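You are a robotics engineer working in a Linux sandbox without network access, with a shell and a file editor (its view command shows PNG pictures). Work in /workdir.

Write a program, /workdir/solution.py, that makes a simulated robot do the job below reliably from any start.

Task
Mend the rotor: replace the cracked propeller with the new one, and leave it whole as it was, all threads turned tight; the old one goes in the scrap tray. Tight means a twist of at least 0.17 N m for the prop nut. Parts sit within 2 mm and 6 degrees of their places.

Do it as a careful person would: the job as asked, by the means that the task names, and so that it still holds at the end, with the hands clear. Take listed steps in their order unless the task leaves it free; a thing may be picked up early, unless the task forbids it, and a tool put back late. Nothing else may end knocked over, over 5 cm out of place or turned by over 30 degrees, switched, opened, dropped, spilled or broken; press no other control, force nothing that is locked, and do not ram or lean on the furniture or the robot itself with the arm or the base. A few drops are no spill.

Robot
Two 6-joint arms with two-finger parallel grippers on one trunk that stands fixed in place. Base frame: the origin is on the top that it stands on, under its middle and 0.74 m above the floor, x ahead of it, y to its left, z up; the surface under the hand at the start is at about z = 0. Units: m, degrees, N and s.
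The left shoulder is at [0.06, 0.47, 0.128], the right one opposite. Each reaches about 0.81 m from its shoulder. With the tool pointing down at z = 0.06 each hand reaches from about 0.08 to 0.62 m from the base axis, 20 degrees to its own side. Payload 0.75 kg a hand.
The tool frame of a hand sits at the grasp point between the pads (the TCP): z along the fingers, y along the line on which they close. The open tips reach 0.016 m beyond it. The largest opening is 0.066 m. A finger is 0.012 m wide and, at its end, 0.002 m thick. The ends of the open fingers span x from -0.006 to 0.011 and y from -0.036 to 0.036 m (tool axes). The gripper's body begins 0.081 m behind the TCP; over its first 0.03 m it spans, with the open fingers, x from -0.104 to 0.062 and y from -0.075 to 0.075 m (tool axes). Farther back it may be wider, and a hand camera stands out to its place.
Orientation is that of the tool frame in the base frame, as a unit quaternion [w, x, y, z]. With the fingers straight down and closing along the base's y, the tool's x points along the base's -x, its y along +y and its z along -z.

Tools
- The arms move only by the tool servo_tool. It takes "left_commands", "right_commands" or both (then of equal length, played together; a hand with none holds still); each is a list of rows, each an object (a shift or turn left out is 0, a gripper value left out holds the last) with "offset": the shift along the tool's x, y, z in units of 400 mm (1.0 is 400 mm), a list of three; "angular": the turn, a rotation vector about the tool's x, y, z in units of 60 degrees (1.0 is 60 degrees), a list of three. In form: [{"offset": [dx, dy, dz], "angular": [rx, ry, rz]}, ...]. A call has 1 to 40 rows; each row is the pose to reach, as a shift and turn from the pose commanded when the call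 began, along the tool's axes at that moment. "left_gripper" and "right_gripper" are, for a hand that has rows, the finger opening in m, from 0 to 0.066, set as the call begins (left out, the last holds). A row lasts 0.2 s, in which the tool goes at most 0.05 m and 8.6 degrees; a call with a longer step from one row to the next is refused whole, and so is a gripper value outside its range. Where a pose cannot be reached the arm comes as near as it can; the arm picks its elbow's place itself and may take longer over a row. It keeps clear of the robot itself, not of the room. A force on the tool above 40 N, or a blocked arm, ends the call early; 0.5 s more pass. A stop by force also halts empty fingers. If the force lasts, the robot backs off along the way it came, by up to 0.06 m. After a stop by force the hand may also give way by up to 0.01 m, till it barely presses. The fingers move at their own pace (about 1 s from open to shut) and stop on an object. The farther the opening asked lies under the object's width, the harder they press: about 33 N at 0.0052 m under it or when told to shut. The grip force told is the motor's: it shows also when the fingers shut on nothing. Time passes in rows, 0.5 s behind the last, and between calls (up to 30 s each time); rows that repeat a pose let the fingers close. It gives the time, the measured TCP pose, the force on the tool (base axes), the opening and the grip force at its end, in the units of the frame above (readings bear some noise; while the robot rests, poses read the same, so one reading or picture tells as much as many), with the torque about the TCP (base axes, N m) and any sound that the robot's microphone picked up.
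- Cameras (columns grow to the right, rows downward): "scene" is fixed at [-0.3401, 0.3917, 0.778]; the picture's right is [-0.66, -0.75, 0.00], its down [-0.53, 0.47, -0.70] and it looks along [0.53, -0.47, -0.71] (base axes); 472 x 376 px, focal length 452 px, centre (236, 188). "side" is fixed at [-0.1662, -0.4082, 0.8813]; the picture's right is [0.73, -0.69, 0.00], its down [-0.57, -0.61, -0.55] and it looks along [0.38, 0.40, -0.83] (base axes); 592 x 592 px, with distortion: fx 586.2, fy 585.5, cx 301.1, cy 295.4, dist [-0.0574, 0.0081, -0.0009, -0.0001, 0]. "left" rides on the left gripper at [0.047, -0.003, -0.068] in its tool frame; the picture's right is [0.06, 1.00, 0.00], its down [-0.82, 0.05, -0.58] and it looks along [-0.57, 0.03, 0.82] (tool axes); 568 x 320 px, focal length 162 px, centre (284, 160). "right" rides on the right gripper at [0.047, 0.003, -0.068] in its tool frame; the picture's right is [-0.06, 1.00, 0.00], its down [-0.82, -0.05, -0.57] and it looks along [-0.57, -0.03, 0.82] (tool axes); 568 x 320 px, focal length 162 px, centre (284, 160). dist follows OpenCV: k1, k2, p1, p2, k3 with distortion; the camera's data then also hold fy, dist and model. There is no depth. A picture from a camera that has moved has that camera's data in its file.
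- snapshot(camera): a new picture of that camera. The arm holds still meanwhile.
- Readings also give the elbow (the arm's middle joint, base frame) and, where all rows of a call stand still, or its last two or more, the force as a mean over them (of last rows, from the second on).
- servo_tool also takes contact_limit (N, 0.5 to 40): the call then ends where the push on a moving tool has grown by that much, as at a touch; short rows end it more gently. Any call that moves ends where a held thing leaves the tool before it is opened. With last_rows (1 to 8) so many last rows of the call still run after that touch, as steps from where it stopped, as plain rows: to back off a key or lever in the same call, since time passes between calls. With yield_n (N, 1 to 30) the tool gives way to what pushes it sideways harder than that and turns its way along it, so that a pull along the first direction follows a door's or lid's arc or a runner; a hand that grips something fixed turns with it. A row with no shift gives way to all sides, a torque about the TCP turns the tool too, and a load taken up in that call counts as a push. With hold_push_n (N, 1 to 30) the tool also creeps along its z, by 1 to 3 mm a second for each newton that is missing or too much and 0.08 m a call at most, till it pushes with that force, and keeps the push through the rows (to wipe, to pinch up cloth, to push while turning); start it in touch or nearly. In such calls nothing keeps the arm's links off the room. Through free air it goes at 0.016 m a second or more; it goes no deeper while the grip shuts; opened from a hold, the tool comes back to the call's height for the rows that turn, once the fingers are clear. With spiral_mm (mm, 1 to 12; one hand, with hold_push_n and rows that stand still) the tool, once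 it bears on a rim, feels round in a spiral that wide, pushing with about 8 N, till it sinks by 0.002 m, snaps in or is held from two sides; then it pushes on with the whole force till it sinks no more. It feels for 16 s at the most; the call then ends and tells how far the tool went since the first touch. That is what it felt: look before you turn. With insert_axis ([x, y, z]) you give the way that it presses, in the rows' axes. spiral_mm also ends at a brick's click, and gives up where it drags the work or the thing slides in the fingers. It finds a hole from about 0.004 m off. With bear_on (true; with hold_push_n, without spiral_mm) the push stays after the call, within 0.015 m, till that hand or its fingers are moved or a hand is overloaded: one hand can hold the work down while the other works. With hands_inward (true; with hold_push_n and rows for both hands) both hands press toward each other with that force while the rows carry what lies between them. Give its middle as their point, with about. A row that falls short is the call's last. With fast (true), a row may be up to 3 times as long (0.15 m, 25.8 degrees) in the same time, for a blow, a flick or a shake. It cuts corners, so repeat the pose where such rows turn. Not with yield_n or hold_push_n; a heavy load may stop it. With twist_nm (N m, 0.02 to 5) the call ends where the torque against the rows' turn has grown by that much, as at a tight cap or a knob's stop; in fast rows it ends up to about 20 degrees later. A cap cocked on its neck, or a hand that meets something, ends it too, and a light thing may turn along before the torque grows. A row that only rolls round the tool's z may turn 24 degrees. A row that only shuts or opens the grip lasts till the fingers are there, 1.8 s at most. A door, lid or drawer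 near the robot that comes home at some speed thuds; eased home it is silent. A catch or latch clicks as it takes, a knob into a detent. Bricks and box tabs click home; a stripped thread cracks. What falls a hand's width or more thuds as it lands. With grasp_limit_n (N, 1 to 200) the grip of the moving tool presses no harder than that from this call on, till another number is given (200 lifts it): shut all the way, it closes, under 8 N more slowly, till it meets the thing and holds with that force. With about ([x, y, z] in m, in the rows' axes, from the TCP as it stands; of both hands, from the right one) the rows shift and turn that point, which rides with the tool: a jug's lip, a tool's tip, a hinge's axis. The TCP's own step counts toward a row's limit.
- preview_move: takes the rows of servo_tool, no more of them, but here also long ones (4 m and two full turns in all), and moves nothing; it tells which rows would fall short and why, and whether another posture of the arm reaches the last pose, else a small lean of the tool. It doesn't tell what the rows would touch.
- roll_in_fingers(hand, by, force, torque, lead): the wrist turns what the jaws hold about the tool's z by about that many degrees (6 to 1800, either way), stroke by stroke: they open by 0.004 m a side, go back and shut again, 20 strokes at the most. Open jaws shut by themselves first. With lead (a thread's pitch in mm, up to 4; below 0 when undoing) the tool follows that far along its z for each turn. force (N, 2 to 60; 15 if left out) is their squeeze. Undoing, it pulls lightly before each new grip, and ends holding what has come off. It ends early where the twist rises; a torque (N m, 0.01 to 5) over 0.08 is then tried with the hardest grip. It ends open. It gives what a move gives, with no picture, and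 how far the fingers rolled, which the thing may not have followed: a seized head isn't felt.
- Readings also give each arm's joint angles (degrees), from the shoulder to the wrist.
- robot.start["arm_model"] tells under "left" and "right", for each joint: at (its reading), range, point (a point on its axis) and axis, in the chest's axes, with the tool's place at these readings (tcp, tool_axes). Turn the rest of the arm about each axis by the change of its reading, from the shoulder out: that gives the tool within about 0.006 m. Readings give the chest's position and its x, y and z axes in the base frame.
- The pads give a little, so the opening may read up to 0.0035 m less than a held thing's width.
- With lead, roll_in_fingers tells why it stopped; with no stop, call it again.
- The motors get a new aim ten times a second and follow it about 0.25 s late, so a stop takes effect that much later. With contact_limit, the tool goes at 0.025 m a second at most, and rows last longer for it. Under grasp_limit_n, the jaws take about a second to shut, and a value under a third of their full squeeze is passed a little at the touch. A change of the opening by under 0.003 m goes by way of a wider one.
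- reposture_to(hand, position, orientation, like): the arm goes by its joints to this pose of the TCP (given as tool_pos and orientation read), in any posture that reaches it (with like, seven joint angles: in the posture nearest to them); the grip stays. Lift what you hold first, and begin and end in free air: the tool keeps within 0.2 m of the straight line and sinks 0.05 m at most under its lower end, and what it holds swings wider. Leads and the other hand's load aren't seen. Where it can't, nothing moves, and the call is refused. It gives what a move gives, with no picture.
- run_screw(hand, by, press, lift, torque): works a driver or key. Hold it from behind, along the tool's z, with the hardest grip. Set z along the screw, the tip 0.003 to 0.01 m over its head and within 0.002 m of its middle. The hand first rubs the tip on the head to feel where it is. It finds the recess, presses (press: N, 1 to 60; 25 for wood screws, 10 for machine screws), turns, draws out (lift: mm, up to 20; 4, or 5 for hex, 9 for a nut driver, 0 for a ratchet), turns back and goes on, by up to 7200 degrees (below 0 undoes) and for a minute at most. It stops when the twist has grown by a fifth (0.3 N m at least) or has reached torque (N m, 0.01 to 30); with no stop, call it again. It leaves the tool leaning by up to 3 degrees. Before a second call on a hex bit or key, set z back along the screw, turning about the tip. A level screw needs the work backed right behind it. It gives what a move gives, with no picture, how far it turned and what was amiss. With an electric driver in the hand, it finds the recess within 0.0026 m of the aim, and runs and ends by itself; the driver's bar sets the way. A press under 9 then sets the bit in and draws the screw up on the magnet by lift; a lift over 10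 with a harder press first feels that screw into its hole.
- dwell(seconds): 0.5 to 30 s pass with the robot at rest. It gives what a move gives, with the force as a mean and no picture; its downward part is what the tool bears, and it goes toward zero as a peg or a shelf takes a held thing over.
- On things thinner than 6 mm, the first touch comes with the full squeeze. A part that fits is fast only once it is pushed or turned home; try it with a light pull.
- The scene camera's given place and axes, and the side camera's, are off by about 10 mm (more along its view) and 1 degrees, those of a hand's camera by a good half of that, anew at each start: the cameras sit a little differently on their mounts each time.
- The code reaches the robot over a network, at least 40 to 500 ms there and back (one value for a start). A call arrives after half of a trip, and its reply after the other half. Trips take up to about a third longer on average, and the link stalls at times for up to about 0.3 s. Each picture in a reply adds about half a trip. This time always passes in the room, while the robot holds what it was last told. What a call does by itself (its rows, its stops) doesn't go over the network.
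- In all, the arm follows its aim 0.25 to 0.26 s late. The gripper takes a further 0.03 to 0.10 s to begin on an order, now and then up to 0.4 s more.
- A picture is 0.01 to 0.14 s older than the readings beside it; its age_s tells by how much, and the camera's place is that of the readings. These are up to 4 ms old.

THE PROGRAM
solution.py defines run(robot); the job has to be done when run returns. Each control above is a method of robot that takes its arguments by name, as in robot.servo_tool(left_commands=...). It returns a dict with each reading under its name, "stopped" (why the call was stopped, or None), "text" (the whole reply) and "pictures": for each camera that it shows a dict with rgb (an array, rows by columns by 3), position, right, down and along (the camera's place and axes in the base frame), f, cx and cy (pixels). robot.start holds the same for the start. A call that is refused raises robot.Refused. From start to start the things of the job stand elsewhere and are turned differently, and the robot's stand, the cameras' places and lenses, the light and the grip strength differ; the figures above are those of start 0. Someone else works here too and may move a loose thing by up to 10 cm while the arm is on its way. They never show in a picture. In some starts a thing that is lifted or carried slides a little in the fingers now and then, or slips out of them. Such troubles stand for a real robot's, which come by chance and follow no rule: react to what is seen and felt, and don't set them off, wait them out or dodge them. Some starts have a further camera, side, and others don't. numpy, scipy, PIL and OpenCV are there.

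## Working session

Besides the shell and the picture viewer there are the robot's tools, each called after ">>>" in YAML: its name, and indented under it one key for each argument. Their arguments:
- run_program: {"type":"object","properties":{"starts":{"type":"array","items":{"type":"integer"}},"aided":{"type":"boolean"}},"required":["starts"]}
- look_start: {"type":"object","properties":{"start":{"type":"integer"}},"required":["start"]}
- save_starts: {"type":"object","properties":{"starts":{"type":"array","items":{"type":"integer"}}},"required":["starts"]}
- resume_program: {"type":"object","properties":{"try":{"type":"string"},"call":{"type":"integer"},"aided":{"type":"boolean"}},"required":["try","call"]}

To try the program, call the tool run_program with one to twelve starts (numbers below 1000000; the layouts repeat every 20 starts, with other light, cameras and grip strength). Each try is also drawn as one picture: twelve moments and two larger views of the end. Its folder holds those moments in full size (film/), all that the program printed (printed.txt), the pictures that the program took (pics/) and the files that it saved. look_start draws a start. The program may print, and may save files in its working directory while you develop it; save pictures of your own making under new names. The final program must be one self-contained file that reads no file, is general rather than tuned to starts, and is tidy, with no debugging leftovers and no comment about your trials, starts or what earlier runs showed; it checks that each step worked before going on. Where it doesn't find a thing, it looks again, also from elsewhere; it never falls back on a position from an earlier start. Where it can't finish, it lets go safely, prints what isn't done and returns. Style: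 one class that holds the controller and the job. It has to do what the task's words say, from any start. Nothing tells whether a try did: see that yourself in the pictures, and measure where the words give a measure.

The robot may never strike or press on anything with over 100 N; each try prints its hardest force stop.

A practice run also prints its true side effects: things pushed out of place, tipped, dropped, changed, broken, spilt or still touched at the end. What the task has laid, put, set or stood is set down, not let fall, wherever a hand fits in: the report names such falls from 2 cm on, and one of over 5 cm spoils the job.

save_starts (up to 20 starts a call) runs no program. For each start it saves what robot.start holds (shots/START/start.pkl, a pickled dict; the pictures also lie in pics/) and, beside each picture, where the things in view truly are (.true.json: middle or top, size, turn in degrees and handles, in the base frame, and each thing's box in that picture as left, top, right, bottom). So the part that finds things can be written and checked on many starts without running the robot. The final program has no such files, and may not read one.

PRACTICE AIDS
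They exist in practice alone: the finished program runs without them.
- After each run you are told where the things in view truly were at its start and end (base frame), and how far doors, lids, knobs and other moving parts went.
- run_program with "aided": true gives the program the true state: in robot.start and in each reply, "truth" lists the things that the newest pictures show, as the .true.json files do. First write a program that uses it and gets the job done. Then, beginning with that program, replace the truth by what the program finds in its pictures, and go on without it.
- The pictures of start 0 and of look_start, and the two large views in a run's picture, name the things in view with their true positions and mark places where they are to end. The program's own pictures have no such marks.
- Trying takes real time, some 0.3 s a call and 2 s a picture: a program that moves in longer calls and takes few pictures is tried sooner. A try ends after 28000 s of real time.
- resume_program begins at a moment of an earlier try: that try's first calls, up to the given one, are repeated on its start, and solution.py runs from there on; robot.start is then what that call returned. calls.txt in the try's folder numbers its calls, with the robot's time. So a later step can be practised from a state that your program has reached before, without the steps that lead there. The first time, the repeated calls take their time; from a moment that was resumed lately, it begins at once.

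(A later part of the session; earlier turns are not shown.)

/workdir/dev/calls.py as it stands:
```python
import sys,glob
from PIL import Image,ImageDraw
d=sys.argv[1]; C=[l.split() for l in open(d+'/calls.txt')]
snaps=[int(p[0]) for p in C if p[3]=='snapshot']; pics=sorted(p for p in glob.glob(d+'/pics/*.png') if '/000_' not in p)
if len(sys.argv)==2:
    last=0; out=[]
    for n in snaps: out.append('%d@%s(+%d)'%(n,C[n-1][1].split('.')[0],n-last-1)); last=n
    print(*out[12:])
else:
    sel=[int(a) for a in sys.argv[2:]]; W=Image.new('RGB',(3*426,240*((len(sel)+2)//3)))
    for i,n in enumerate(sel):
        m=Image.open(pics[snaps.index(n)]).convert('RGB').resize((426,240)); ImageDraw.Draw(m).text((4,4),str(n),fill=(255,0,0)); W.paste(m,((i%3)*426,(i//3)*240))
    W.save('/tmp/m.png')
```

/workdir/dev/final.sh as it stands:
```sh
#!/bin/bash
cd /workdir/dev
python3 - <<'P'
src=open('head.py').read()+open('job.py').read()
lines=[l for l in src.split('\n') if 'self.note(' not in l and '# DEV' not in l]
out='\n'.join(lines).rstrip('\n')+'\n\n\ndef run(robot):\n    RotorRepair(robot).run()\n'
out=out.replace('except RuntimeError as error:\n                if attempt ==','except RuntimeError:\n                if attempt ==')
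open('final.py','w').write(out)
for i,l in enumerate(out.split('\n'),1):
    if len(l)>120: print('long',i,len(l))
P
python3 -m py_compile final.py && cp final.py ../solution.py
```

>>> resume_program:
  try: "056_start903"
  call: 420
  aided: true

```text
start 903: the program ran to its end; ended at 658 s after 52 calls; force stops 0; side effects: none; picture: runs/062_start903/film.png
truly, at the start (base frame, m): new propeller middle [0.229, -0.357, 0.013], turned 68.0 degrees; prop washer middle [0.2, 0.01, 0.13], turned -90.0 degrees; prop nut middle [0.2, 0.01, 0.144], turned -90.0 degrees; cracked propeller middle [0.2, 0.01, 0.119], turned -90.0 degrees; scrap tray top [0.255, 0.26, 0.004], turned -90.0 degrees; leaflet middle [0.534, -0.101, 0.133], turned -90.0 degrees; peg board middle [0.173, -0.288, 0.008], turned -82.0 degrees; scrap tray middle [0.255, 0.26, 0.014], turned -90.0 degrees
truly, at the end (base frame, m): new propeller middle [0.2, 0.01, 0.119], turned 90.0 degrees; prop washer middle [0.2, 0.01, 0.13], turned -108.0 degrees; prop nut middle [0.2, 0.01, 0.144], turned 77.0 degrees; cracked propeller middle [0.25, 0.256, 0.011], turned -2.0 degrees; scrap tray top [0.255, 0.26, 0.004], turned -90.0 degrees; scrap tray middle [0.255, 0.26, 0.014], turned -90.0 degrees; peg board middle [0.173, -0.288, 0.008], turned -82.0 degrees; leaflet middle [0.534, -0.101, 0.133], turned -90.0 degrees
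BREAKAWAY [-0.34 -0.37 -0.35 -0.36 -0.28 -0.3  -0.29 -0.23 -0.21 -0.15 -0.18 -0.15 -0.13 -0.07 -0.06 -0.03 -0.03 -0.03 -0.03 -0.06 -0.06 -0.03]
```

```bash
cd /workdir/dev && ./final.sh && cmp ../solution.py final_v5.py && echo same
```

```text
same
```

>>> run_program:
  starts: [1000,1001,1002,1003,1004,1005,1006,1007,1008,1009]
  aided: false

```text
start 1000: the program ran to its end; ended at 610 s after 389 calls; force stops 0; side effects: none; picture: runs/063_start1000/film.png
truly, at the start (base frame, m): new propeller middle [0.142, -0.246, 0.007], turned -161.0 degrees; prop washer middle [0.2, 0.01, 0.13], turned -90.0 degrees; prop nut middle [0.2, 0.01, 0.144], turned -90.0 degrees; cracked propeller middle [0.2, 0.01, 0.119], turned -90.0 degrees; scrap tray top [0.255, 0.26, 0.004], turned -90.0 degrees; leaflet middle [0.494, -0.093, 0.133], turned -84.0 degrees; scrap tray middle [0.255, 0.26, 0.014], turned -90.0 degrees; peg board middle [0.23, -0.23, 0.008], turned -90.0 degrees
truly, at the end (base frame, m): new propeller middle [0.2, 0.01, 0.119], turned -92.0 degrees; prop washer middle [0.2, 0.01, 0.13], turned -107.0 degrees; prop nut middle [0.2, 0.01, 0.144], turned 138.0 degrees; cracked propeller middle [0.256, 0.259, 0.011], turned -1.0 degrees; scrap tray middle [0.255, 0.26, 0.014], turned -90.0 degrees; peg board middle [0.23, -0.23, 0.008], turned -90.0 degrees; leaflet middle [0.494, -0.093, 0.133], turned -84.0 degrees

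start 1001: the program ran to its end; ended at 547 s after 392 calls; force stops 0; side effects: none; picture: runs/063_start1001/film.png
truly, at the start (base frame, m): new propeller middle [0.215, -0.311, 0.012], turned -57.0 degrees; prop washer middle [0.25, 0.01, 0.13], turned -90.0 degrees; prop nut middle [0.25, 0.01, 0.144], turned -90.0 degrees; cracked propeller middle [0.25, 0.01, 0.119], turned -90.0 degrees; scrap tray top [0.305, 0.26, 0.004], turned -90.0 degrees; peg board middle [0.254, -0.269, 0.008], turned -65.0 degrees; leaflet middle [0.516, -0.077, 0.133], turned -93.0 degrees; scrap tray middle [0.305, 0.26, 0.014], turned -90.0 degrees
truly, at the end (base frame, m): new propeller middle [0.25, 0.01, 0.119], turned -91.0 degrees; prop washer middle [0.25, 0.01, 0.13], turned -107.0 degrees; prop nut middle [0.25, 0.01, 0.144], turned 146.0 degrees; cracked propeller middle [0.303, 0.262, 0.011], turned 0.0 degrees; scrap tray top [0.305, 0.267, 0.004], turned -90.0 degrees; peg board middle [0.248, -0.273, 0.008], turned -64.0 degrees; scrap tray middle [0.305, 0.267, 0.014], turned -90.0 degrees

start 1002: the program ran to its end; ended at 549 s after 363 calls; force stops 0; side effects: none; picture: runs/063_start1002/film.png
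truly, at the start (base frame, m): new propeller middle [0.12, -0.27, 0.007], turned 61.0 degrees; prop washer middle [0.3, -0.04, 0.13], turned -90.0 degrees; prop nut middle [0.3, -0.04, 0.144], turned -90.0 degrees; cracked propeller middle [0.3, -0.04, 0.119], turned -90.0 degrees; scrap tray top [0.355, 0.21, 0.004], turned -90.0 degrees; peg board middle [0.192, -0.231, 0.008], turned -66.0 degrees; scrap tray middle [0.355, 0.21, 0.014], turned -90.0 degrees; leaflet middle [0.567, -0.2, 0.133], turned -77.0 degrees
truly, at the end (base frame, m): new propeller middle [0.3, -0.04, 0.119], turned 90.0 degrees; prop washer middle [0.3, -0.04, 0.13], turned -94.0 degrees; prop nut middle [0.3, -0.04, 0.144], turned 154.0 degrees; cracked propeller middle [0.356, 0.213, 0.011], turned -1.0 degrees; scrap tray top [0.355, 0.216, 0.004], turned -90.0 degrees; peg board middle [0.192, -0.231, 0.008], turned -66.0 degrees; scrap tray middle [0.355, 0.216, 0.014], turned -90.0 degrees; leaflet middle [0.567, -0.2, 0.133], turned -77.0 degrees

start 1003: the program ran to its end; ended at 632 s after 366 calls; force stops 0; side effects: none; picture: runs/063_start1003/film.png
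truly, at the start (base frame, m): new propeller middle [0.229, -0.357, 0.013], turned 68.0 degrees; prop washer middle [0.2, 0.01, 0.13], turned -90.0 degrees; prop nut middle [0.2, 0.01, 0.144], turned -90.0 degrees; cracked propeller middle [0.2, 0.01, 0.119], turned -90.0 degrees; scrap tray top [0.255, 0.26, 0.004], turned -90.0 degrees; scrap tray middle [0.255, 0.26, 0.014], turned -90.0 degrees; leaflet middle [0.534, -0.101, 0.133], turned -90.0 degrees; peg board middle [0.173, -0.288, 0.008], turned -82.0 degrees
truly, at the end (base frame, m): new propeller middle [0.2, 0.01, 0.119], turned 89.0 degrees; prop washer middle [0.2, 0.01, 0.13], turned -113.0 degrees; prop nut middle [0.2, 0.01, 0.144], turned 74.0 degrees; cracked propeller middle [0.25, 0.255, 0.011], turned -2.0 degrees; scrap tray top [0.255, 0.26, 0.004], turned -90.0 degrees; peg board middle [0.173, -0.288, 0.008], turned -82.0 degrees; scrap tray middle [0.255, 0.26, 0.014], turned -90.0 degrees

start 1004: the program ran to its end; ended at 564 s after 348 calls; force stops 0; side effects: none; picture: runs/063_start1004/film.png
truly, at the start (base frame, m): new propeller middle [0.253, -0.274, 0.012], turned -136.0 degrees; prop washer middle [0.3, 0.06, 0.13], turned -90.0 degrees; prop nut middle [0.3, 0.06, 0.144], turned -90.0 degrees; cracked propeller middle [0.3, 0.06, 0.119], turned -90.0 degrees; scrap tray top [0.355, 0.31, 0.004], turned -90.0 degrees; peg board middle [0.311, -0.202, 0.008], turned -107.0 degrees; scrap tray middle [0.355, 0.31, 0.014], turned -90.0 degrees
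truly, at the end (base frame, m): new propeller middle [0.3, 0.06, 0.119], turned -90.0 degrees; prop washer middle [0.3, 0.06, 0.13], turned -92.0 degrees; prop nut middle [0.3, 0.06, 0.144], turned -169.0 degrees; cracked propeller middle [0.357, 0.306, 0.011], turned -1.0 degrees; scrap tray top [0.355, 0.31, 0.004], turned -90.0 degrees; scrap tray middle [0.355, 0.31, 0.014], turned -90.0 degrees; peg board middle [0.314, -0.203, 0.008], turned -106.0 degrees

start 1005: the program ran to its end; ended at 513 s after 353 calls; force stops 0; side effects: none; picture: runs/063_start1005/film.png
truly, at the start (base frame, m): new propeller middle [0.312, -0.189, 0.007], turned -53.0 degrees; prop washer middle [0.2, -0.04, 0.13], turned -90.0 degrees; prop nut middle [0.2, -0.04, 0.144], turned -90.0 degrees; cracked propeller middle [0.2, -0.04, 0.119], turned -90.0 degrees; scrap tray top [0.255, 0.21, 0.004], turned -90.0 degrees; scrap tray middle [0.255, 0.21, 0.014], turned -90.0 degrees; peg board middle [0.23, -0.28, 0.008], turned -90.0 degrees; leaflet middle [0.523, -0.225, 0.133], turned -90.0 degrees
truly, at the end (base frame, m): new propeller middle [0.2, -0.04, 0.119], turned -90.0 degrees; prop washer middle [0.2, -0.04, 0.13], turned -90.0 degrees; prop nut middle [0.2, -0.04, 0.144], turned 134.0 degrees; cracked propeller middle [0.256, 0.208, 0.011], turned 0.0 degrees; scrap tray top [0.255, 0.21, 0.004], turned -90.0 degrees; peg board middle [0.23, -0.28, 0.008], turned -90.0 degrees; scrap tray middle [0.255, 0.21, 0.014], turned -90.0 degrees; leaflet middle [0.523, -0.225, 0.133], turned -90.0 degrees

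start 1006: the program ran to its end; ended at 658 s after 378 calls; force stops 0; side effects: none; picture: runs/063_start1006/film.png
truly, at the start (base frame, m): new propeller middle [0.228, -0.335, 0.013], turned 33.0 degrees; prop washer middle [0.25, 0.01, 0.13], turned -90.0 degrees; prop nut middle [0.25, 0.01, 0.144], turned -90.0 degrees; cracked propeller middle [0.25, 0.01, 0.119], turned -90.0 degrees; scrap tray top [0.305, 0.26, 0.004], turned -90.0 degrees; scrap tray middle [0.305, 0.26, 0.014], turned -90.0 degrees; peg board middle [0.169, -0.296, 0.008], turned -66.0 degrees; leaflet middle [0.586, -0.087, 0.133], turned -91.0 degrees
truly, at the end (base frame, m): new propeller middle [0.25, 0.01, 0.119], turned 90.0 degrees; prop washer middle [0.25, 0.01, 0.13], turned -105.0 degrees; prop nut middle [0.25, 0.01, 0.144], turned 143.0 degrees; cracked propeller middle [0.307, 0.265, 0.011], turned 0.0 degrees; scrap tray top [0.306, 0.266, 0.004], turned -90.0 degrees; peg board middle [0.173, -0.301, 0.008], turned -67.0 degrees; scrap tray middle [0.306, 0.266, 0.014], turned -90.0 degrees

start 1007: the program ran to its end; ended at 674 s after 383 calls; force stops 0; side effects: none; picture: runs/063_start1007/film.png
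truly, at the start (base frame, m): new propeller middle [0.158, -0.248, 0.013], turned -64.0 degrees; prop washer middle [0.2, -0.04, 0.13], turned -90.0 degrees; prop nut middle [0.2, -0.04, 0.144], turned -90.0 degrees; cracked propeller middle [0.2, -0.04, 0.119], turned -90.0 degrees; scrap tray top [0.255, 0.21, 0.004], turned -90.0 degrees; leaflet middle [0.467, -0.16, 0.133], turned -95.0 degrees; scrap tray middle [0.255, 0.21, 0.014], turned -90.0 degrees; peg board middle [0.148, -0.301, 0.008], turned -106.0 degrees
truly, at the end (base frame, m): new propeller middle [0.2, -0.04, 0.119], turned -91.0 degrees; prop washer middle [0.2, -0.04, 0.13], turned -95.0 degrees; prop nut middle [0.2, -0.04, 0.144], turned 137.0 degrees; cracked propeller middle [0.258, 0.217, 0.011], turned 3.0 degrees; scrap tray top [0.255, 0.216, 0.004], turned -90.0 degrees; peg board middle [0.15, -0.301, 0.008], turned -106.0 degrees; scrap tray middle [0.255, 0.216, 0.014], turned -90.0 degrees; leaflet middle [0.467, -0.16, 0.133], turned -95.0 degrees

start 1008: the program ran to its end; ended at 631 s after 357 calls; force stops 0; side effects: none; picture: runs/063_start1008/film.png
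truly, at the start (base frame, m): new propeller middle [0.228, -0.301, 0.012], turned 91.0 degrees; prop washer middle [0.25, 0.01, 0.13], turned -90.0 degrees; prop nut middle [0.25, 0.01, 0.144], turned -90.0 degrees; cracked propeller middle [0.25, 0.01, 0.119], turned -90.0 degrees; scrap tray top [0.305, 0.26, 0.004], turned -90.0 degrees; leaflet middle [0.511, -0.127, 0.133], turned -101.0 degrees; peg board middle [0.231, -0.214, 0.008], turned -84.0 degrees; scrap tray middle [0.305, 0.26, 0.014], turned -90.0 degrees
truly, at the end (base frame, m): new propeller middle [0.25, 0.01, 0.119], turned 90.0 degrees; prop washer middle [0.25, 0.01, 0.13], turned -87.0 degrees; prop nut middle [0.25, 0.01, 0.144], turned 152.0 degrees; cracked propeller middle [0.306, 0.266, 0.011], turned 1.0 degrees; scrap tray top [0.305, 0.267, 0.004], turned -90.0 degrees; scrap tray middle [0.305, 0.267, 0.014], turned -90.0 degrees; peg board middle [0.231, -0.214, 0.008], turned -84.0 degrees; leaflet middle [0.511, -0.127, 0.133], turned -101.0 degrees

start 1009: the program ran to its end; ended at 566 s after 399 calls; force stops 0; side effects: none; picture: runs/063_start1009/film.png
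truly, at the start (base frame, m): new propeller middle [0.177, -0.235, 0.013], turned 177.0 degrees; prop washer middle [0.2, 0.01, 0.13], turned -90.0 degrees; prop nut middle [0.2, 0.01, 0.144], turned -90.0 degrees; cracked propeller middle [0.2, 0.01, 0.119], turned -90.0 degrees; scrap tray top [0.255, 0.26, 0.004], turned -90.0 degrees; leaflet middle [0.487, -0.137, 0.133], turned -89.0 degrees; peg board middle [0.154, -0.162, 0.008], turned -72.0 degrees; scrap tray middle [0.255, 0.26, 0.014], turned -90.0 degrees
truly, at the end (base frame, m): new propeller middle [0.2, 0.01, 0.119], turned -91.0 degrees; prop washer middle [0.2, 0.01, 0.13], turned 165.0 degrees; prop nut middle [0.2, 0.01, 0.144], turned 122.0 degrees; cracked propeller middle [0.256, 0.261, 0.011], turned -2.0 degrees; scrap tray top [0.255, 0.26, 0.004], turned -90.0 degrees; scrap tray middle [0.255, 0.26, 0.014], turned -90.0 degrees; peg board middle [0.154, -0.168, 0.008], turned -72.0 degrees; leaflet middle [0.487, -0.137, 0.133], turned -89.0 degrees
```

>>> run_program:
  starts: [1010,1011,1012,1013,1014,1015,1016,1017,1018,1019]
  aided: false

```text
start 1010: the program ran to its end; ended at 551 s after 368 calls; force stops 0; side effects: none; picture: runs/064_start1010/film.png
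truly, at the start (base frame, m): new propeller middle [0.233, -0.239, 0.013], turned -176.0 degrees; prop washer middle [0.3, -0.04, 0.13], turned -90.0 degrees; prop nut middle [0.3, -0.04, 0.144], turned -90.0 degrees; cracked propeller middle [0.3, -0.04, 0.119], turned -90.0 degrees; scrap tray top [0.355, 0.21, 0.004], turned -90.0 degrees; peg board middle [0.279, -0.205, 0.008], turned -95.0 degrees; scrap tray middle [0.355, 0.21, 0.014], turned -90.0 degrees; leaflet middle [0.586, -0.113, 0.133], turned -79.0 degrees
truly, at the end (base frame, m): new propeller middle [0.3, -0.04, 0.119], turned -90.0 degrees; prop washer middle [0.3, -0.04, 0.13], turned -91.0 degrees; prop nut middle [0.3, -0.04, 0.144], turned 152.0 degrees; cracked propeller middle [0.358, 0.224, 0.011], turned 1.0 degrees; scrap tray top [0.354, 0.217, 0.004], turned -90.0 degrees; scrap tray middle [0.354, 0.217, 0.014], turned -90.0 degrees; peg board middle [0.279, -0.2, 0.008], turned -96.0 degrees

start 1011: the program ran to its end; ended at 619 s after 356 calls; force stops 0; side effects: none; picture: runs/064_start1011/film.png
truly, at the start (base frame, m): new propeller middle [0.148, -0.304, 0.007], turned 148.0 degrees; prop washer middle [0.25, 0.01, 0.13], turned -90.0 degrees; prop nut middle [0.25, 0.01, 0.144], turned -90.0 degrees; cracked propeller middle [0.25, 0.01, 0.119], turned -90.0 degrees; scrap tray top [0.305, 0.26, 0.004], turned -90.0 degrees; leaflet middle [0.514, -0.09, 0.133], turned -101.0 degrees; peg board middle [0.28, -0.23, 0.008], turned -90.0 degrees; scrap tray middle [0.305, 0.26, 0.014], turned -90.0 degrees
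truly, at the end (base frame, m): new propeller middle [0.25, 0.01, 0.119], turned -90.0 degrees; prop washer middle [0.25, 0.01, 0.13], turned -96.0 degrees; prop nut middle [0.25, 0.01, 0.144], turned 178.0 degrees; cracked propeller middle [0.305, 0.267, 0.011], turned -1.0 degrees; scrap tray top [0.305, 0.268, 0.004], turned -90.0 degrees; scrap tray middle [0.305, 0.268, 0.014], turned -90.0 degrees; peg board middle [0.28, -0.23, 0.008], turned -90.0 degrees

start 1012: the program ran to its end; ended at 497 s after 365 calls; force stops 0; side effects: none; picture: runs/064_start1012/film.png
truly, at the start (base frame, m): new propeller middle [0.312, -0.254, 0.013], turned -180.0 degrees; prop washer middle [0.3, -0.04, 0.13], turned -90.0 degrees; prop nut middle [0.3, -0.04, 0.144], turned -90.0 degrees; cracked propeller middle [0.3, -0.04, 0.119], turned -90.0 degrees; scrap tray top [0.355, 0.21, 0.004], turned -90.0 degrees; scrap tray middle [0.355, 0.21, 0.014], turned -90.0 degrees; peg board middle [0.316, -0.329, 0.008], turned -74.0 degrees; leaflet middle [0.639, -0.159, 0.133], turned -95.0 degrees
truly, at the end (base frame, m): new propeller middle [0.3, -0.04, 0.119], turned -90.0 degrees; prop washer middle [0.3, -0.04, 0.13], turned -87.0 degrees; prop nut middle [0.3, -0.04, 0.144], turned 130.0 degrees; cracked propeller middle [0.361, 0.211, 0.011], turned -1.0 degrees; scrap tray top [0.355, 0.217, 0.004], turned -90.0 degrees; peg board middle [0.315, -0.324, 0.008], turned -75.0 degrees; scrap tray middle [0.355, 0.217, 0.014], turned -90.0 degrees

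start 1013: the program ran to its end; ended at 546 s after 397 calls; force stops 0; side effects: none; picture: runs/064_start1013/film.png
truly, at the start (base frame, m): new propeller middle [0.195, -0.284, 0.007], turned -97.0 degrees; prop washer middle [0.3, 0.06, 0.13], turned -90.0 degrees; prop nut middle [0.3, 0.06, 0.144], turned -90.0 degrees; cracked propeller middle [0.3, 0.06, 0.119], turned -90.0 degrees; scrap tray top [0.355, 0.31, 0.004], turned -90.0 degrees; peg board middle [0.33, -0.18, 0.008], turned -90.0 degrees; scrap tray middle [0.355, 0.31, 0.014], turned -90.0 degrees; leaflet middle [0.572, -0.137, 0.133], turned -111.0 degrees
truly, at the end (base frame, m): new propeller middle [0.3, 0.06, 0.119], turned -90.0 degrees; prop washer middle [0.3, 0.06, 0.13], turned -92.0 degrees; prop nut middle [0.3, 0.06, 0.144], turned 79.0 degrees; cracked propeller middle [0.352, 0.306, 0.011], turned 1.0 degrees; scrap tray top [0.355, 0.31, 0.004], turned -90.0 degrees; scrap tray middle [0.355, 0.31, 0.014], turned -90.0 degrees; peg board middle [0.33, -0.18, 0.008], turned -90.0 degrees

start 1014: the program ran to its end; ended at 591 s after 344 calls; force stops 0; side effects: none; picture: runs/064_start1014/film.png
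truly, at the start (base frame, m): new propeller middle [0.323, -0.377, 0.007], turned -4.0 degrees; prop washer middle [0.25, 0.01, 0.13], turned -90.0 degrees; prop nut middle [0.25, 0.01, 0.144], turned -90.0 degrees; cracked propeller middle [0.25, 0.01, 0.119], turned -90.0 degrees; scrap tray top [0.305, 0.26, 0.004], turned -90.0 degrees; peg board middle [0.28, -0.23, 0.008], turned -90.0 degrees; scrap tray middle [0.305, 0.26, 0.014], turned -90.0 degrees; leaflet middle [0.607, -0.018, 0.133], turned -88.0 degrees
truly, at the end (base frame, m): new propeller middle [0.25, 0.01, 0.119], turned 90.0 degrees; prop washer middle [0.25, 0.01, 0.13], turned -82.0 degrees; prop nut middle [0.25, 0.01, 0.144], turned 148.0 degrees; cracked propeller middle [0.307, 0.262, 0.011], turned 0.0 degrees; scrap tray top [0.305, 0.26, 0.004], turned -90.0 degrees; scrap tray middle [0.305, 0.26, 0.014], turned -90.0 degrees; peg board middle [0.28, -0.23, 0.008], turned -90.0 degrees

start 1015: the program ran to its end; ended at 556 s after 386 calls; force stops 0; side effects: none; picture: runs/064_start1015/film.png
truly, at the start (base frame, m): new propeller middle [0.221, -0.252, 0.013], turned 136.0 degrees; prop washer middle [0.15, 0.01, 0.13], turned -90.0 degrees; prop nut middle [0.15, 0.01, 0.144], turned -90.0 degrees; cracked propeller middle [0.15, 0.01, 0.119], turned -90.0 degrees; scrap tray top [0.205, 0.26, 0.004], turned -90.0 degrees; leaflet middle [0.471, -0.135, 0.133], turned -87.0 degrees; peg board middle [0.201, -0.186, 0.008], turned -95.0 degrees; scrap tray middle [0.205, 0.26, 0.014], turned -90.0 degrees
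truly, at the end (base frame, m): new propeller middle [0.15, 0.01, 0.119], turned 90.0 degrees; prop washer middle [0.15, 0.01, 0.13], turned 8.0 degrees; prop nut middle [0.15, 0.01, 0.144], turned 132.0 degrees; cracked propeller middle [0.203, 0.257, 0.011], turned -2.0 degrees; scrap tray top [0.205, 0.26, 0.004], turned -90.0 degrees; scrap tray middle [0.205, 0.26, 0.014], turned -90.0 degrees; peg board middle [0.204, -0.181, 0.008], turned -94.0 degrees; leaflet middle [0.471, -0.135, 0.133], turned -87.0 degrees

start 1016: the program ran to its end; ended at 562 s after 386 calls; force stops 0; side effects: none; picture: runs/064_start1016/film.png
truly, at the start (base frame, m): new propeller middle [0.245, -0.204, 0.01], turned 114.0 degrees; prop washer middle [0.15, 0.01, 0.13], turned -90.0 degrees; prop nut middle [0.15, 0.01, 0.144], turned -90.0 degrees; cracked propeller middle [0.15, 0.01, 0.119], turned -90.0 degrees; scrap tray top [0.205, 0.26, 0.004], turned -90.0 degrees; leaflet middle [0.462, -0.12, 0.133], turned -93.0 degrees; scrap tray middle [0.205, 0.26, 0.014], turned -90.0 degrees; peg board middle [0.18, -0.23, 0.008], turned -90.0 degrees
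truly, at the end (base frame, m): new propeller middle [0.15, 0.01, 0.119], turned 90.0 degrees; prop washer middle [0.15, 0.01, 0.13], turned -19.0 degrees; prop nut middle [0.15, 0.01, 0.144], turned 156.0 degrees; cracked propeller middle [0.205, 0.258, 0.011], turned 1.0 degrees; scrap tray top [0.205, 0.26, 0.004], turned -90.0 degrees; scrap tray middle [0.205, 0.26, 0.014], turned -90.0 degrees; peg board middle [0.18, -0.23, 0.008], turned -90.0 degrees; leaflet middle [0.462, -0.12, 0.133], turned -93.0 degrees

start 1017: the program ran to its end; ended at 584 s after 372 calls; force stops 0; side effects: none; picture: runs/064_start1017/film.png
truly, at the start (base frame, m): new propeller middle [0.243, -0.265, 0.011], turned 62.0 degrees; prop washer middle [0.1, -0.09, 0.13], turned -90.0 degrees; prop nut middle [0.1, -0.09, 0.144], turned -90.0 degrees; cracked propeller middle [0.1, -0.09, 0.119], turned -90.0 degrees; scrap tray top [0.155, 0.16, 0.004], turned -90.0 degrees; leaflet middle [0.451, -0.138, 0.133], turned -94.0 degrees; peg board middle [0.173, -0.322, 0.008], turned -103.0 degrees
truly, at the end (base frame, m): new propeller middle [0.1, -0.09, 0.119], turned 90.0 degrees; prop washer middle [0.1, -0.09, 0.13], turned -88.0 degrees; prop nut middle [0.1, -0.09, 0.144], turned -141.0 degrees; cracked propeller middle [0.156, 0.159, 0.011], turned 1.0 degrees; scrap tray top [0.155, 0.16, 0.004], turned -90.0 degrees; peg board middle [0.173, -0.322, 0.008], turned -103.0 degrees; scrap tray middle [0.155, 0.16, 0.014], turned -90.0 degrees; leaflet middle [0.451, -0.138, 0.133], turned -94.0 degrees

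start 1018: the program ran to its end; ended at 562 s after 371 calls; force stops 0; side effects: none; picture: runs/064_start1018/film.png
truly, at the start (base frame, m): new propeller middle [0.134, -0.208, 0.013], turned 56.0 degrees; prop washer middle [0.15, 0.01, 0.13], turned -90.0 degrees; prop nut middle [0.15, 0.01, 0.144], turned -90.0 degrees; cracked propeller middle [0.15, 0.01, 0.119], turned -90.0 degrees; scrap tray top [0.205, 0.26, 0.004], turned -90.0 degrees; leaflet middle [0.465, -0.056, 0.133], turned -83.0 degrees; scrap tray middle [0.205, 0.26, 0.014], turned -90.0 degrees; peg board middle [0.117, -0.241, 0.008], turned -83.0 degrees
truly, at the end (base frame, m): new propeller middle [0.15, 0.01, 0.119], turned 90.0 degrees; prop washer middle [0.15, 0.01, 0.13], turned 174.0 degrees; prop nut middle [0.15, 0.01, 0.144], turned 142.0 degrees; cracked propeller middle [0.209, 0.258, 0.011], turned -1.0 degrees; scrap tray top [0.205, 0.26, 0.004], turned -90.0 degrees; scrap tray middle [0.205, 0.26, 0.014], turned -90.0 degrees; peg board middle [0.122, -0.246, 0.008], turned -83.0 degrees; leaflet middle [0.465, -0.056, 0.133], turned -83.0 degrees

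start 1019: the program ran to its end; ended at 556 s after 393 calls; force stops 0; side effects: none; picture: runs/064_start1019/film.png
truly, at the start (base frame, m): new propeller middle [0.0, -0.274, 0.007], turned 79.0 degrees; prop washer middle [0.15, 0.01, 0.13], turned -90.0 degrees; prop nut middle [0.15, 0.01, 0.144], turned -90.0 degrees; cracked propeller middle [0.15, 0.01, 0.119], turned -90.0 degrees; scrap tray top [0.205, 0.26, 0.004], turned -90.0 degrees; leaflet middle [0.406, -0.159, 0.133], turned -98.0 degrees; peg board middle [0.18, -0.23, 0.008], turned -90.0 degrees; scrap tray middle [0.205, 0.26, 0.014], turned -90.0 degrees
truly, at the end (base frame, m): new propeller middle [0.15, 0.01, 0.119], turned 90.0 degrees; prop washer middle [0.15, 0.01, 0.13], turned -109.0 degrees; prop nut middle [0.15, 0.01, 0.144], turned 149.0 degrees; cracked propeller middle [0.204, 0.261, 0.011], turned 0.0 degrees; scrap tray top [0.205, 0.26, 0.004], turned -90.0 degrees; scrap tray middle [0.205, 0.26, 0.014], turned -90.0 degrees; peg board middle [0.18, -0.23, 0.008], turned -90.0 degrees; leaflet middle [0.406, -0.159, 0.133], turned -98.0 degrees
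```

```bash
cd /workdir && cat runs/059_*/printed.txt runs/063_*/printed.txt runs/064_*/printed.txt | wc -c; cmp solution.py dev/final_v5.py && cmp solution.py runs/064_start1019/solution.py && echo identical; grep -nE "open\(|pickle|truth|DEV|self\.note" solution.py; awk 'length>120' solution.py | wc -l; for s in 059_start977 059_start937 063_start1009 064_start1013 064_start1014; do echo $s; python3 dev/calls.py runs/$s; done; for d in runs/059_* runs/063_* runs/064_*; do echo -n "${d##*start}:$(grep -c snapshot $d/calls.txt) "; done
```

```text
0
identical
0
059_start977
33@42(+2) 78@137(+44) 80@139(+1) 92@154(+11) 107@169(+14) 109@172(+1) 111@174(+1) 122@193(+10) 144@215(+21) 146@217(+1) 148@220(+1) 150@221(+1) 152@222(+1) 153@222(+0) 155@223(+1) 157@227(+1) 159@228(+1) 161@230(+1) 172@246(+10) 176@254(+3) 179@257(+2) 181@259(+1) 183@261(+1) 196@274(+12) 198@276(+1) 200@278(+1) 202@281(+1) 204@284(+1) 206@286(+1) 228@306(+21) 230@308(+1) 232@311(+1) 234@313(+1) 236@316(+1) 248@333(+11) 251@336(+2) 253@339(+1) 255@340(+1) 268@353(+12) 270@356(+1) 272@358(+1) 274@361(+1) 276@364(+1) 278@366(+1) 290@380(+11) 292@382(+1) 295@385(+2) 298@389(+2) 300@390(+1) 312@402(+11) 314@404(+1) 316@408(+1) 318@409(+1) 331@424(+12) 333@425(+1) 336@428(+2) 338@430(+1) 340@431(+1) 350@441(+9) 352@444(+1) 354@446(+1) 356@448(+1) 418@587(+61) 436@604(+17)
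059_start937
33@45(+2) 74@139(+40) 76@141(+1) 88@157(+11) 103@174(+14) 105@177(+1) 107@180(+1) 122@206(+14) 143@228(+20) 145@231(+1) 147@235(+1) 149@236(+1) 151@237(+1) 152@237(+0) 154@240(+1) 156@242(+1) 158@243(+1) 160@245(+1) 171@263(+10) 177@270(+5) 180@274(+2) 183@279(+2) 185@281(+1) 204@300(+18) 206@302(+1) 208@305(+1) 210@307(+1) 212@308(+1) 213@308(+0) 215@310(+1) 217@314(+1) 219@315(+1) 221@318(+1) 232@335(+10) 236@343(+3) 239@346(+2) 241@349(+1) 243@350(+1) 256@364(+12) 258@366(+1) 260@369(+1) 262@372(+1) 264@375(+1) 266@377(+1) 279@398(+12) 281@399(+1) 284@402(+2) 287@407(+2) 289@408(+1) 300@420(+10) 302@423(+1) 304@426(+1) 306@428(+1) 315@440(+8) 317@441(+1) 320@444(+2) 322@446(+1) 324@448(+1) 338@462(+13) 340@465(+1) 342@467(+1) 344@469(+1) 397@600(+52) 418@621(+20)
063_start1009
34@44(+2) 90@146(+55) 92@148(+1) 104@163(+11) 118@178(+13) 120@180(+1) 122@183(+1) 135@199(+12) 157@221(+21) 159@224(+1) 161@225(+1) 163@227(+1) 164@227(+0) 166@228(+1) 168@231(+1) 170@232(+1) 172@235(+1) 183@250(+10) 187@257(+3) 190@261(+2) 193@266(+2) 195@267(+1) 208@279(+12) 210@281(+1) 212@283(+1) 214@287(+1) 216@291(+1) 218@293(+1) 238@331(+19) 243@340(+4) 246@343(+2) 249@347(+2) 251@348(+1) 262@359(+10) 264@361(+1) 266@364(+1) 268@366(+1) 278@377(+9) 280@379(+1) 283@381(+2) 286@385(+2) 290@391(+3) 302@402(+11) 304@405(+1) 306@407(+1) 308@408(+1) 371@538(+62) 397@561(+25)
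064_start1013
34@44(+2) 76@139(+41) 78@141(+1) 90@156(+11) 102@169(+11) 104@171(+1) 106@173(+1) 118@188(+11) 135@206(+16) 137@210(+1) 139@211(+1) 141@212(+1) 142@212(+0) 144@214(+1) 146@217(+1) 148@218(+1) 150@220(+1) 161@235(+10) 165@243(+3) 168@247(+2) 171@251(+2) 173@252(+1) 187@266(+13) 189@268(+1) 191@270(+1) 193@272(+1) 195@277(+1) 197@279(+1) 215@298(+17) 220@307(+4) 223@310(+2) 225@311(+1) 227@313(+1) 238@323(+10) 240@326(+1) 242@327(+1) 244@329(+1) 259@345(+14) 261@346(+1) 264@349(+2) 267@353(+2) 271@360(+3) 279@367(+7) 282@370(+2) 285@374(+2) 287@375(+1) 303@390(+15) 305@392(+1) 307@395(+1) 309@396(+1) 369@519(+59) 395@542(+25)
064_start1014
34@54(+2) 77@158(+42) 79@161(+1) 91@179(+11) 103@195(+11) 105@198(+1) 107@201(+1) 119@219(+11) 135@240(+15) 137@245(+1) 139@246(+1) 141@248(+1) 142@248(+0) 144@251(+1) 146@254(+1) 148@256(+1) 150@259(+1) 161@277(+10) 165@285(+3) 168@290(+2) 170@293(+1) 172@295(+1) 186@312(+13) 188@315(+1) 190@319(+1) 192@323(+1) 194@328(+1) 196@331(+1) 205@345(+8) 210@355(+4) 213@359(+2) 215@361(+1) 217@363(+1) 229@377(+11) 231@380(+1) 233@383(+1) 235@385(+1) 244@398(+8) 246@400(+1) 249@404(+2) 251@406(+1) 253@408(+1) 265@422(+11) 267@425(+1) 269@427(+1) 271@429(+1) 324@563(+52) 342@585(+17)
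917:61 937:76 957:61 977:76 1000:60 1001:69 1002:59 1003:61 1004:60 1005:60 1006:60 1007:60 1008:60 1009:60 1010:60 1011:60 1012:60 1013:64 1014:60 1015:61 1016:65 1017:61 1018:61 1019:61 
```

View /workdir/runs/064_start1017/film.png

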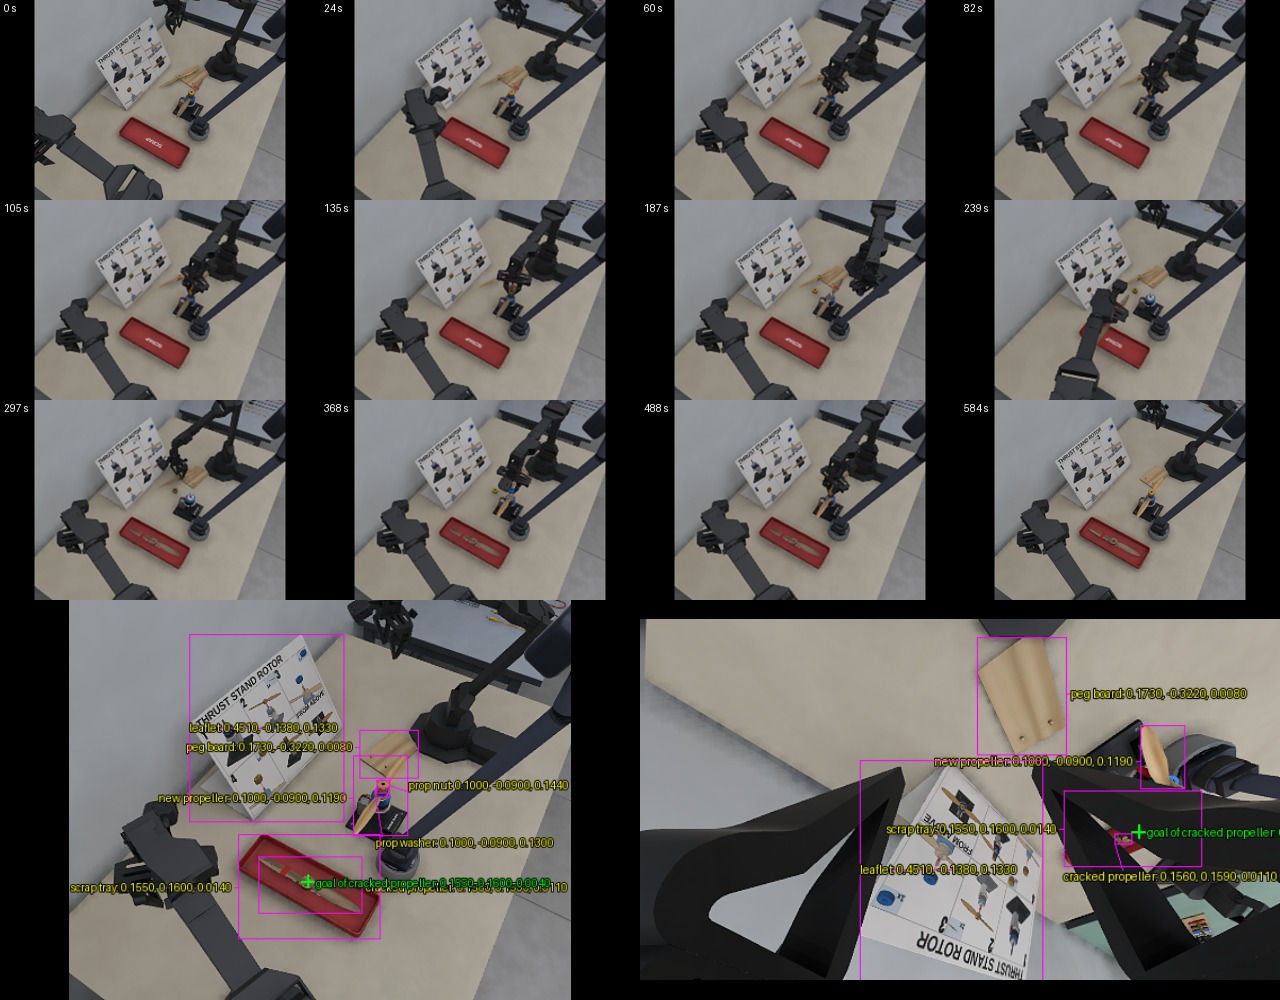

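```bash
cd /workdir && for s in 063_start1001 064_start1016 063_start1002; do echo $s; python3 dev/calls.py runs/$s; done; python3 dev/calls.py runs/059_start977 196 198 200 202 204 206 228 230 232 234 236 248 251 253 255 268 270 272; cp /tmp/m.png /tmp/m977.png; python3 dev/calls.py runs/059_start937 185 204 206 208 210 212 213 215 217 219 221 232 236 239 241 243 256 258; cp /tmp/m.png /tmp/m937.png; python3 dev/calls.py runs/064_start1013 261 264 267 271 279 282 285 287 303; cp /tmp/m.png /tmp/m1013.png
```

```text
063_start1001
34@43(+2) 82@137(+47) 84@139(+1) 96@155(+11) 111@170(+14) 113@172(+1) 115@174(+1) 126@188(+10) 144@206(+17) 146@210(+1) 148@211(+1) 150@212(+1) 151@212(+0) 153@214(+1) 155@217(+1) 157@218(+1) 159@220(+1) 170@236(+10) 174@243(+3) 177@247(+2) 180@253(+2) 182@254(+1) 195@267(+12) 197@270(+1) 199@272(+1) 201@274(+1) 203@277(+1) 205@280(+1) 216@295(+10) 219@299(+2) 221@300(+1) 233@312(+11) 235@314(+1) 237@316(+1) 239@319(+1) 241@323(+1) 243@325(+1) 259@347(+15) 264@356(+4) 267@359(+2) 269@360(+1) 271@362(+1) 282@372(+10) 284@374(+1) 286@376(+1) 288@377(+1) 299@389(+10) 301@391(+1) 304@393(+2) 306@395(+1) 308@396(+1) 319@407(+10) 321@410(+1) 323@411(+1) 325@413(+1) 372@526(+46) 390@542(+17)
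064_start1016
34@47(+2) 83@146(+48) 85@149(+1) 98@166(+12) 110@180(+11) 112@183(+1) 114@185(+1) 126@202(+11) 143@220(+16) 145@223(+1) 147@226(+1) 149@227(+1) 151@228(+1) 152@229(+0) 154@230(+1) 156@234(+1) 158@235(+1) 160@237(+1) 171@253(+10) 175@261(+3) 178@264(+2) 181@269(+2) 183@270(+1) 196@283(+12) 198@286(+1) 200@289(+1) 202@291(+1) 204@295(+1) 206@297(+1) 215@309(+8) 220@319(+4) 223@322(+2) 226@327(+2) 228@328(+1) 244@348(+15) 247@351(+2) 250@354(+2) 252@355(+1) 264@368(+11) 266@370(+1) 268@373(+1) 270@375(+1) 280@387(+9) 282@388(+1) 285@391(+2) 287@393(+1) 289@395(+1) 300@406(+10) 302@408(+1) 304@411(+1) 306@412(+1) 362@535(+55) 384@556(+21)
063_start1002
33@44(+2) 81@145(+47) 83@147(+1) 95@164(+11) 108@179(+12) 110@182(+1) 112@184(+1) 125@206(+12) 140@224(+14) 142@228(+1) 144@229(+1) 145@230(+0) 147@231(+1) 149@235(+1) 151@236(+1) 153@239(+1) 164@255(+10) 168@263(+3) 171@267(+2) 173@269(+1) 175@271(+1) 187@284(+11) 189@288(+1) 191@290(+1) 193@293(+1) 195@297(+1) 197@299(+1) 211@317(+13) 213@319(+1) 216@322(+2) 218@324(+1) 220@325(+1) 232@337(+11) 234@340(+1) 236@342(+1) 238@344(+1) 247@356(+8) 249@357(+1) 252@360(+2) 254@362(+1) 256@364(+1) 267@375(+10) 269@378(+1) 271@380(+1) 273@382(+1) 341@523(+67) 361@543(+19)
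```

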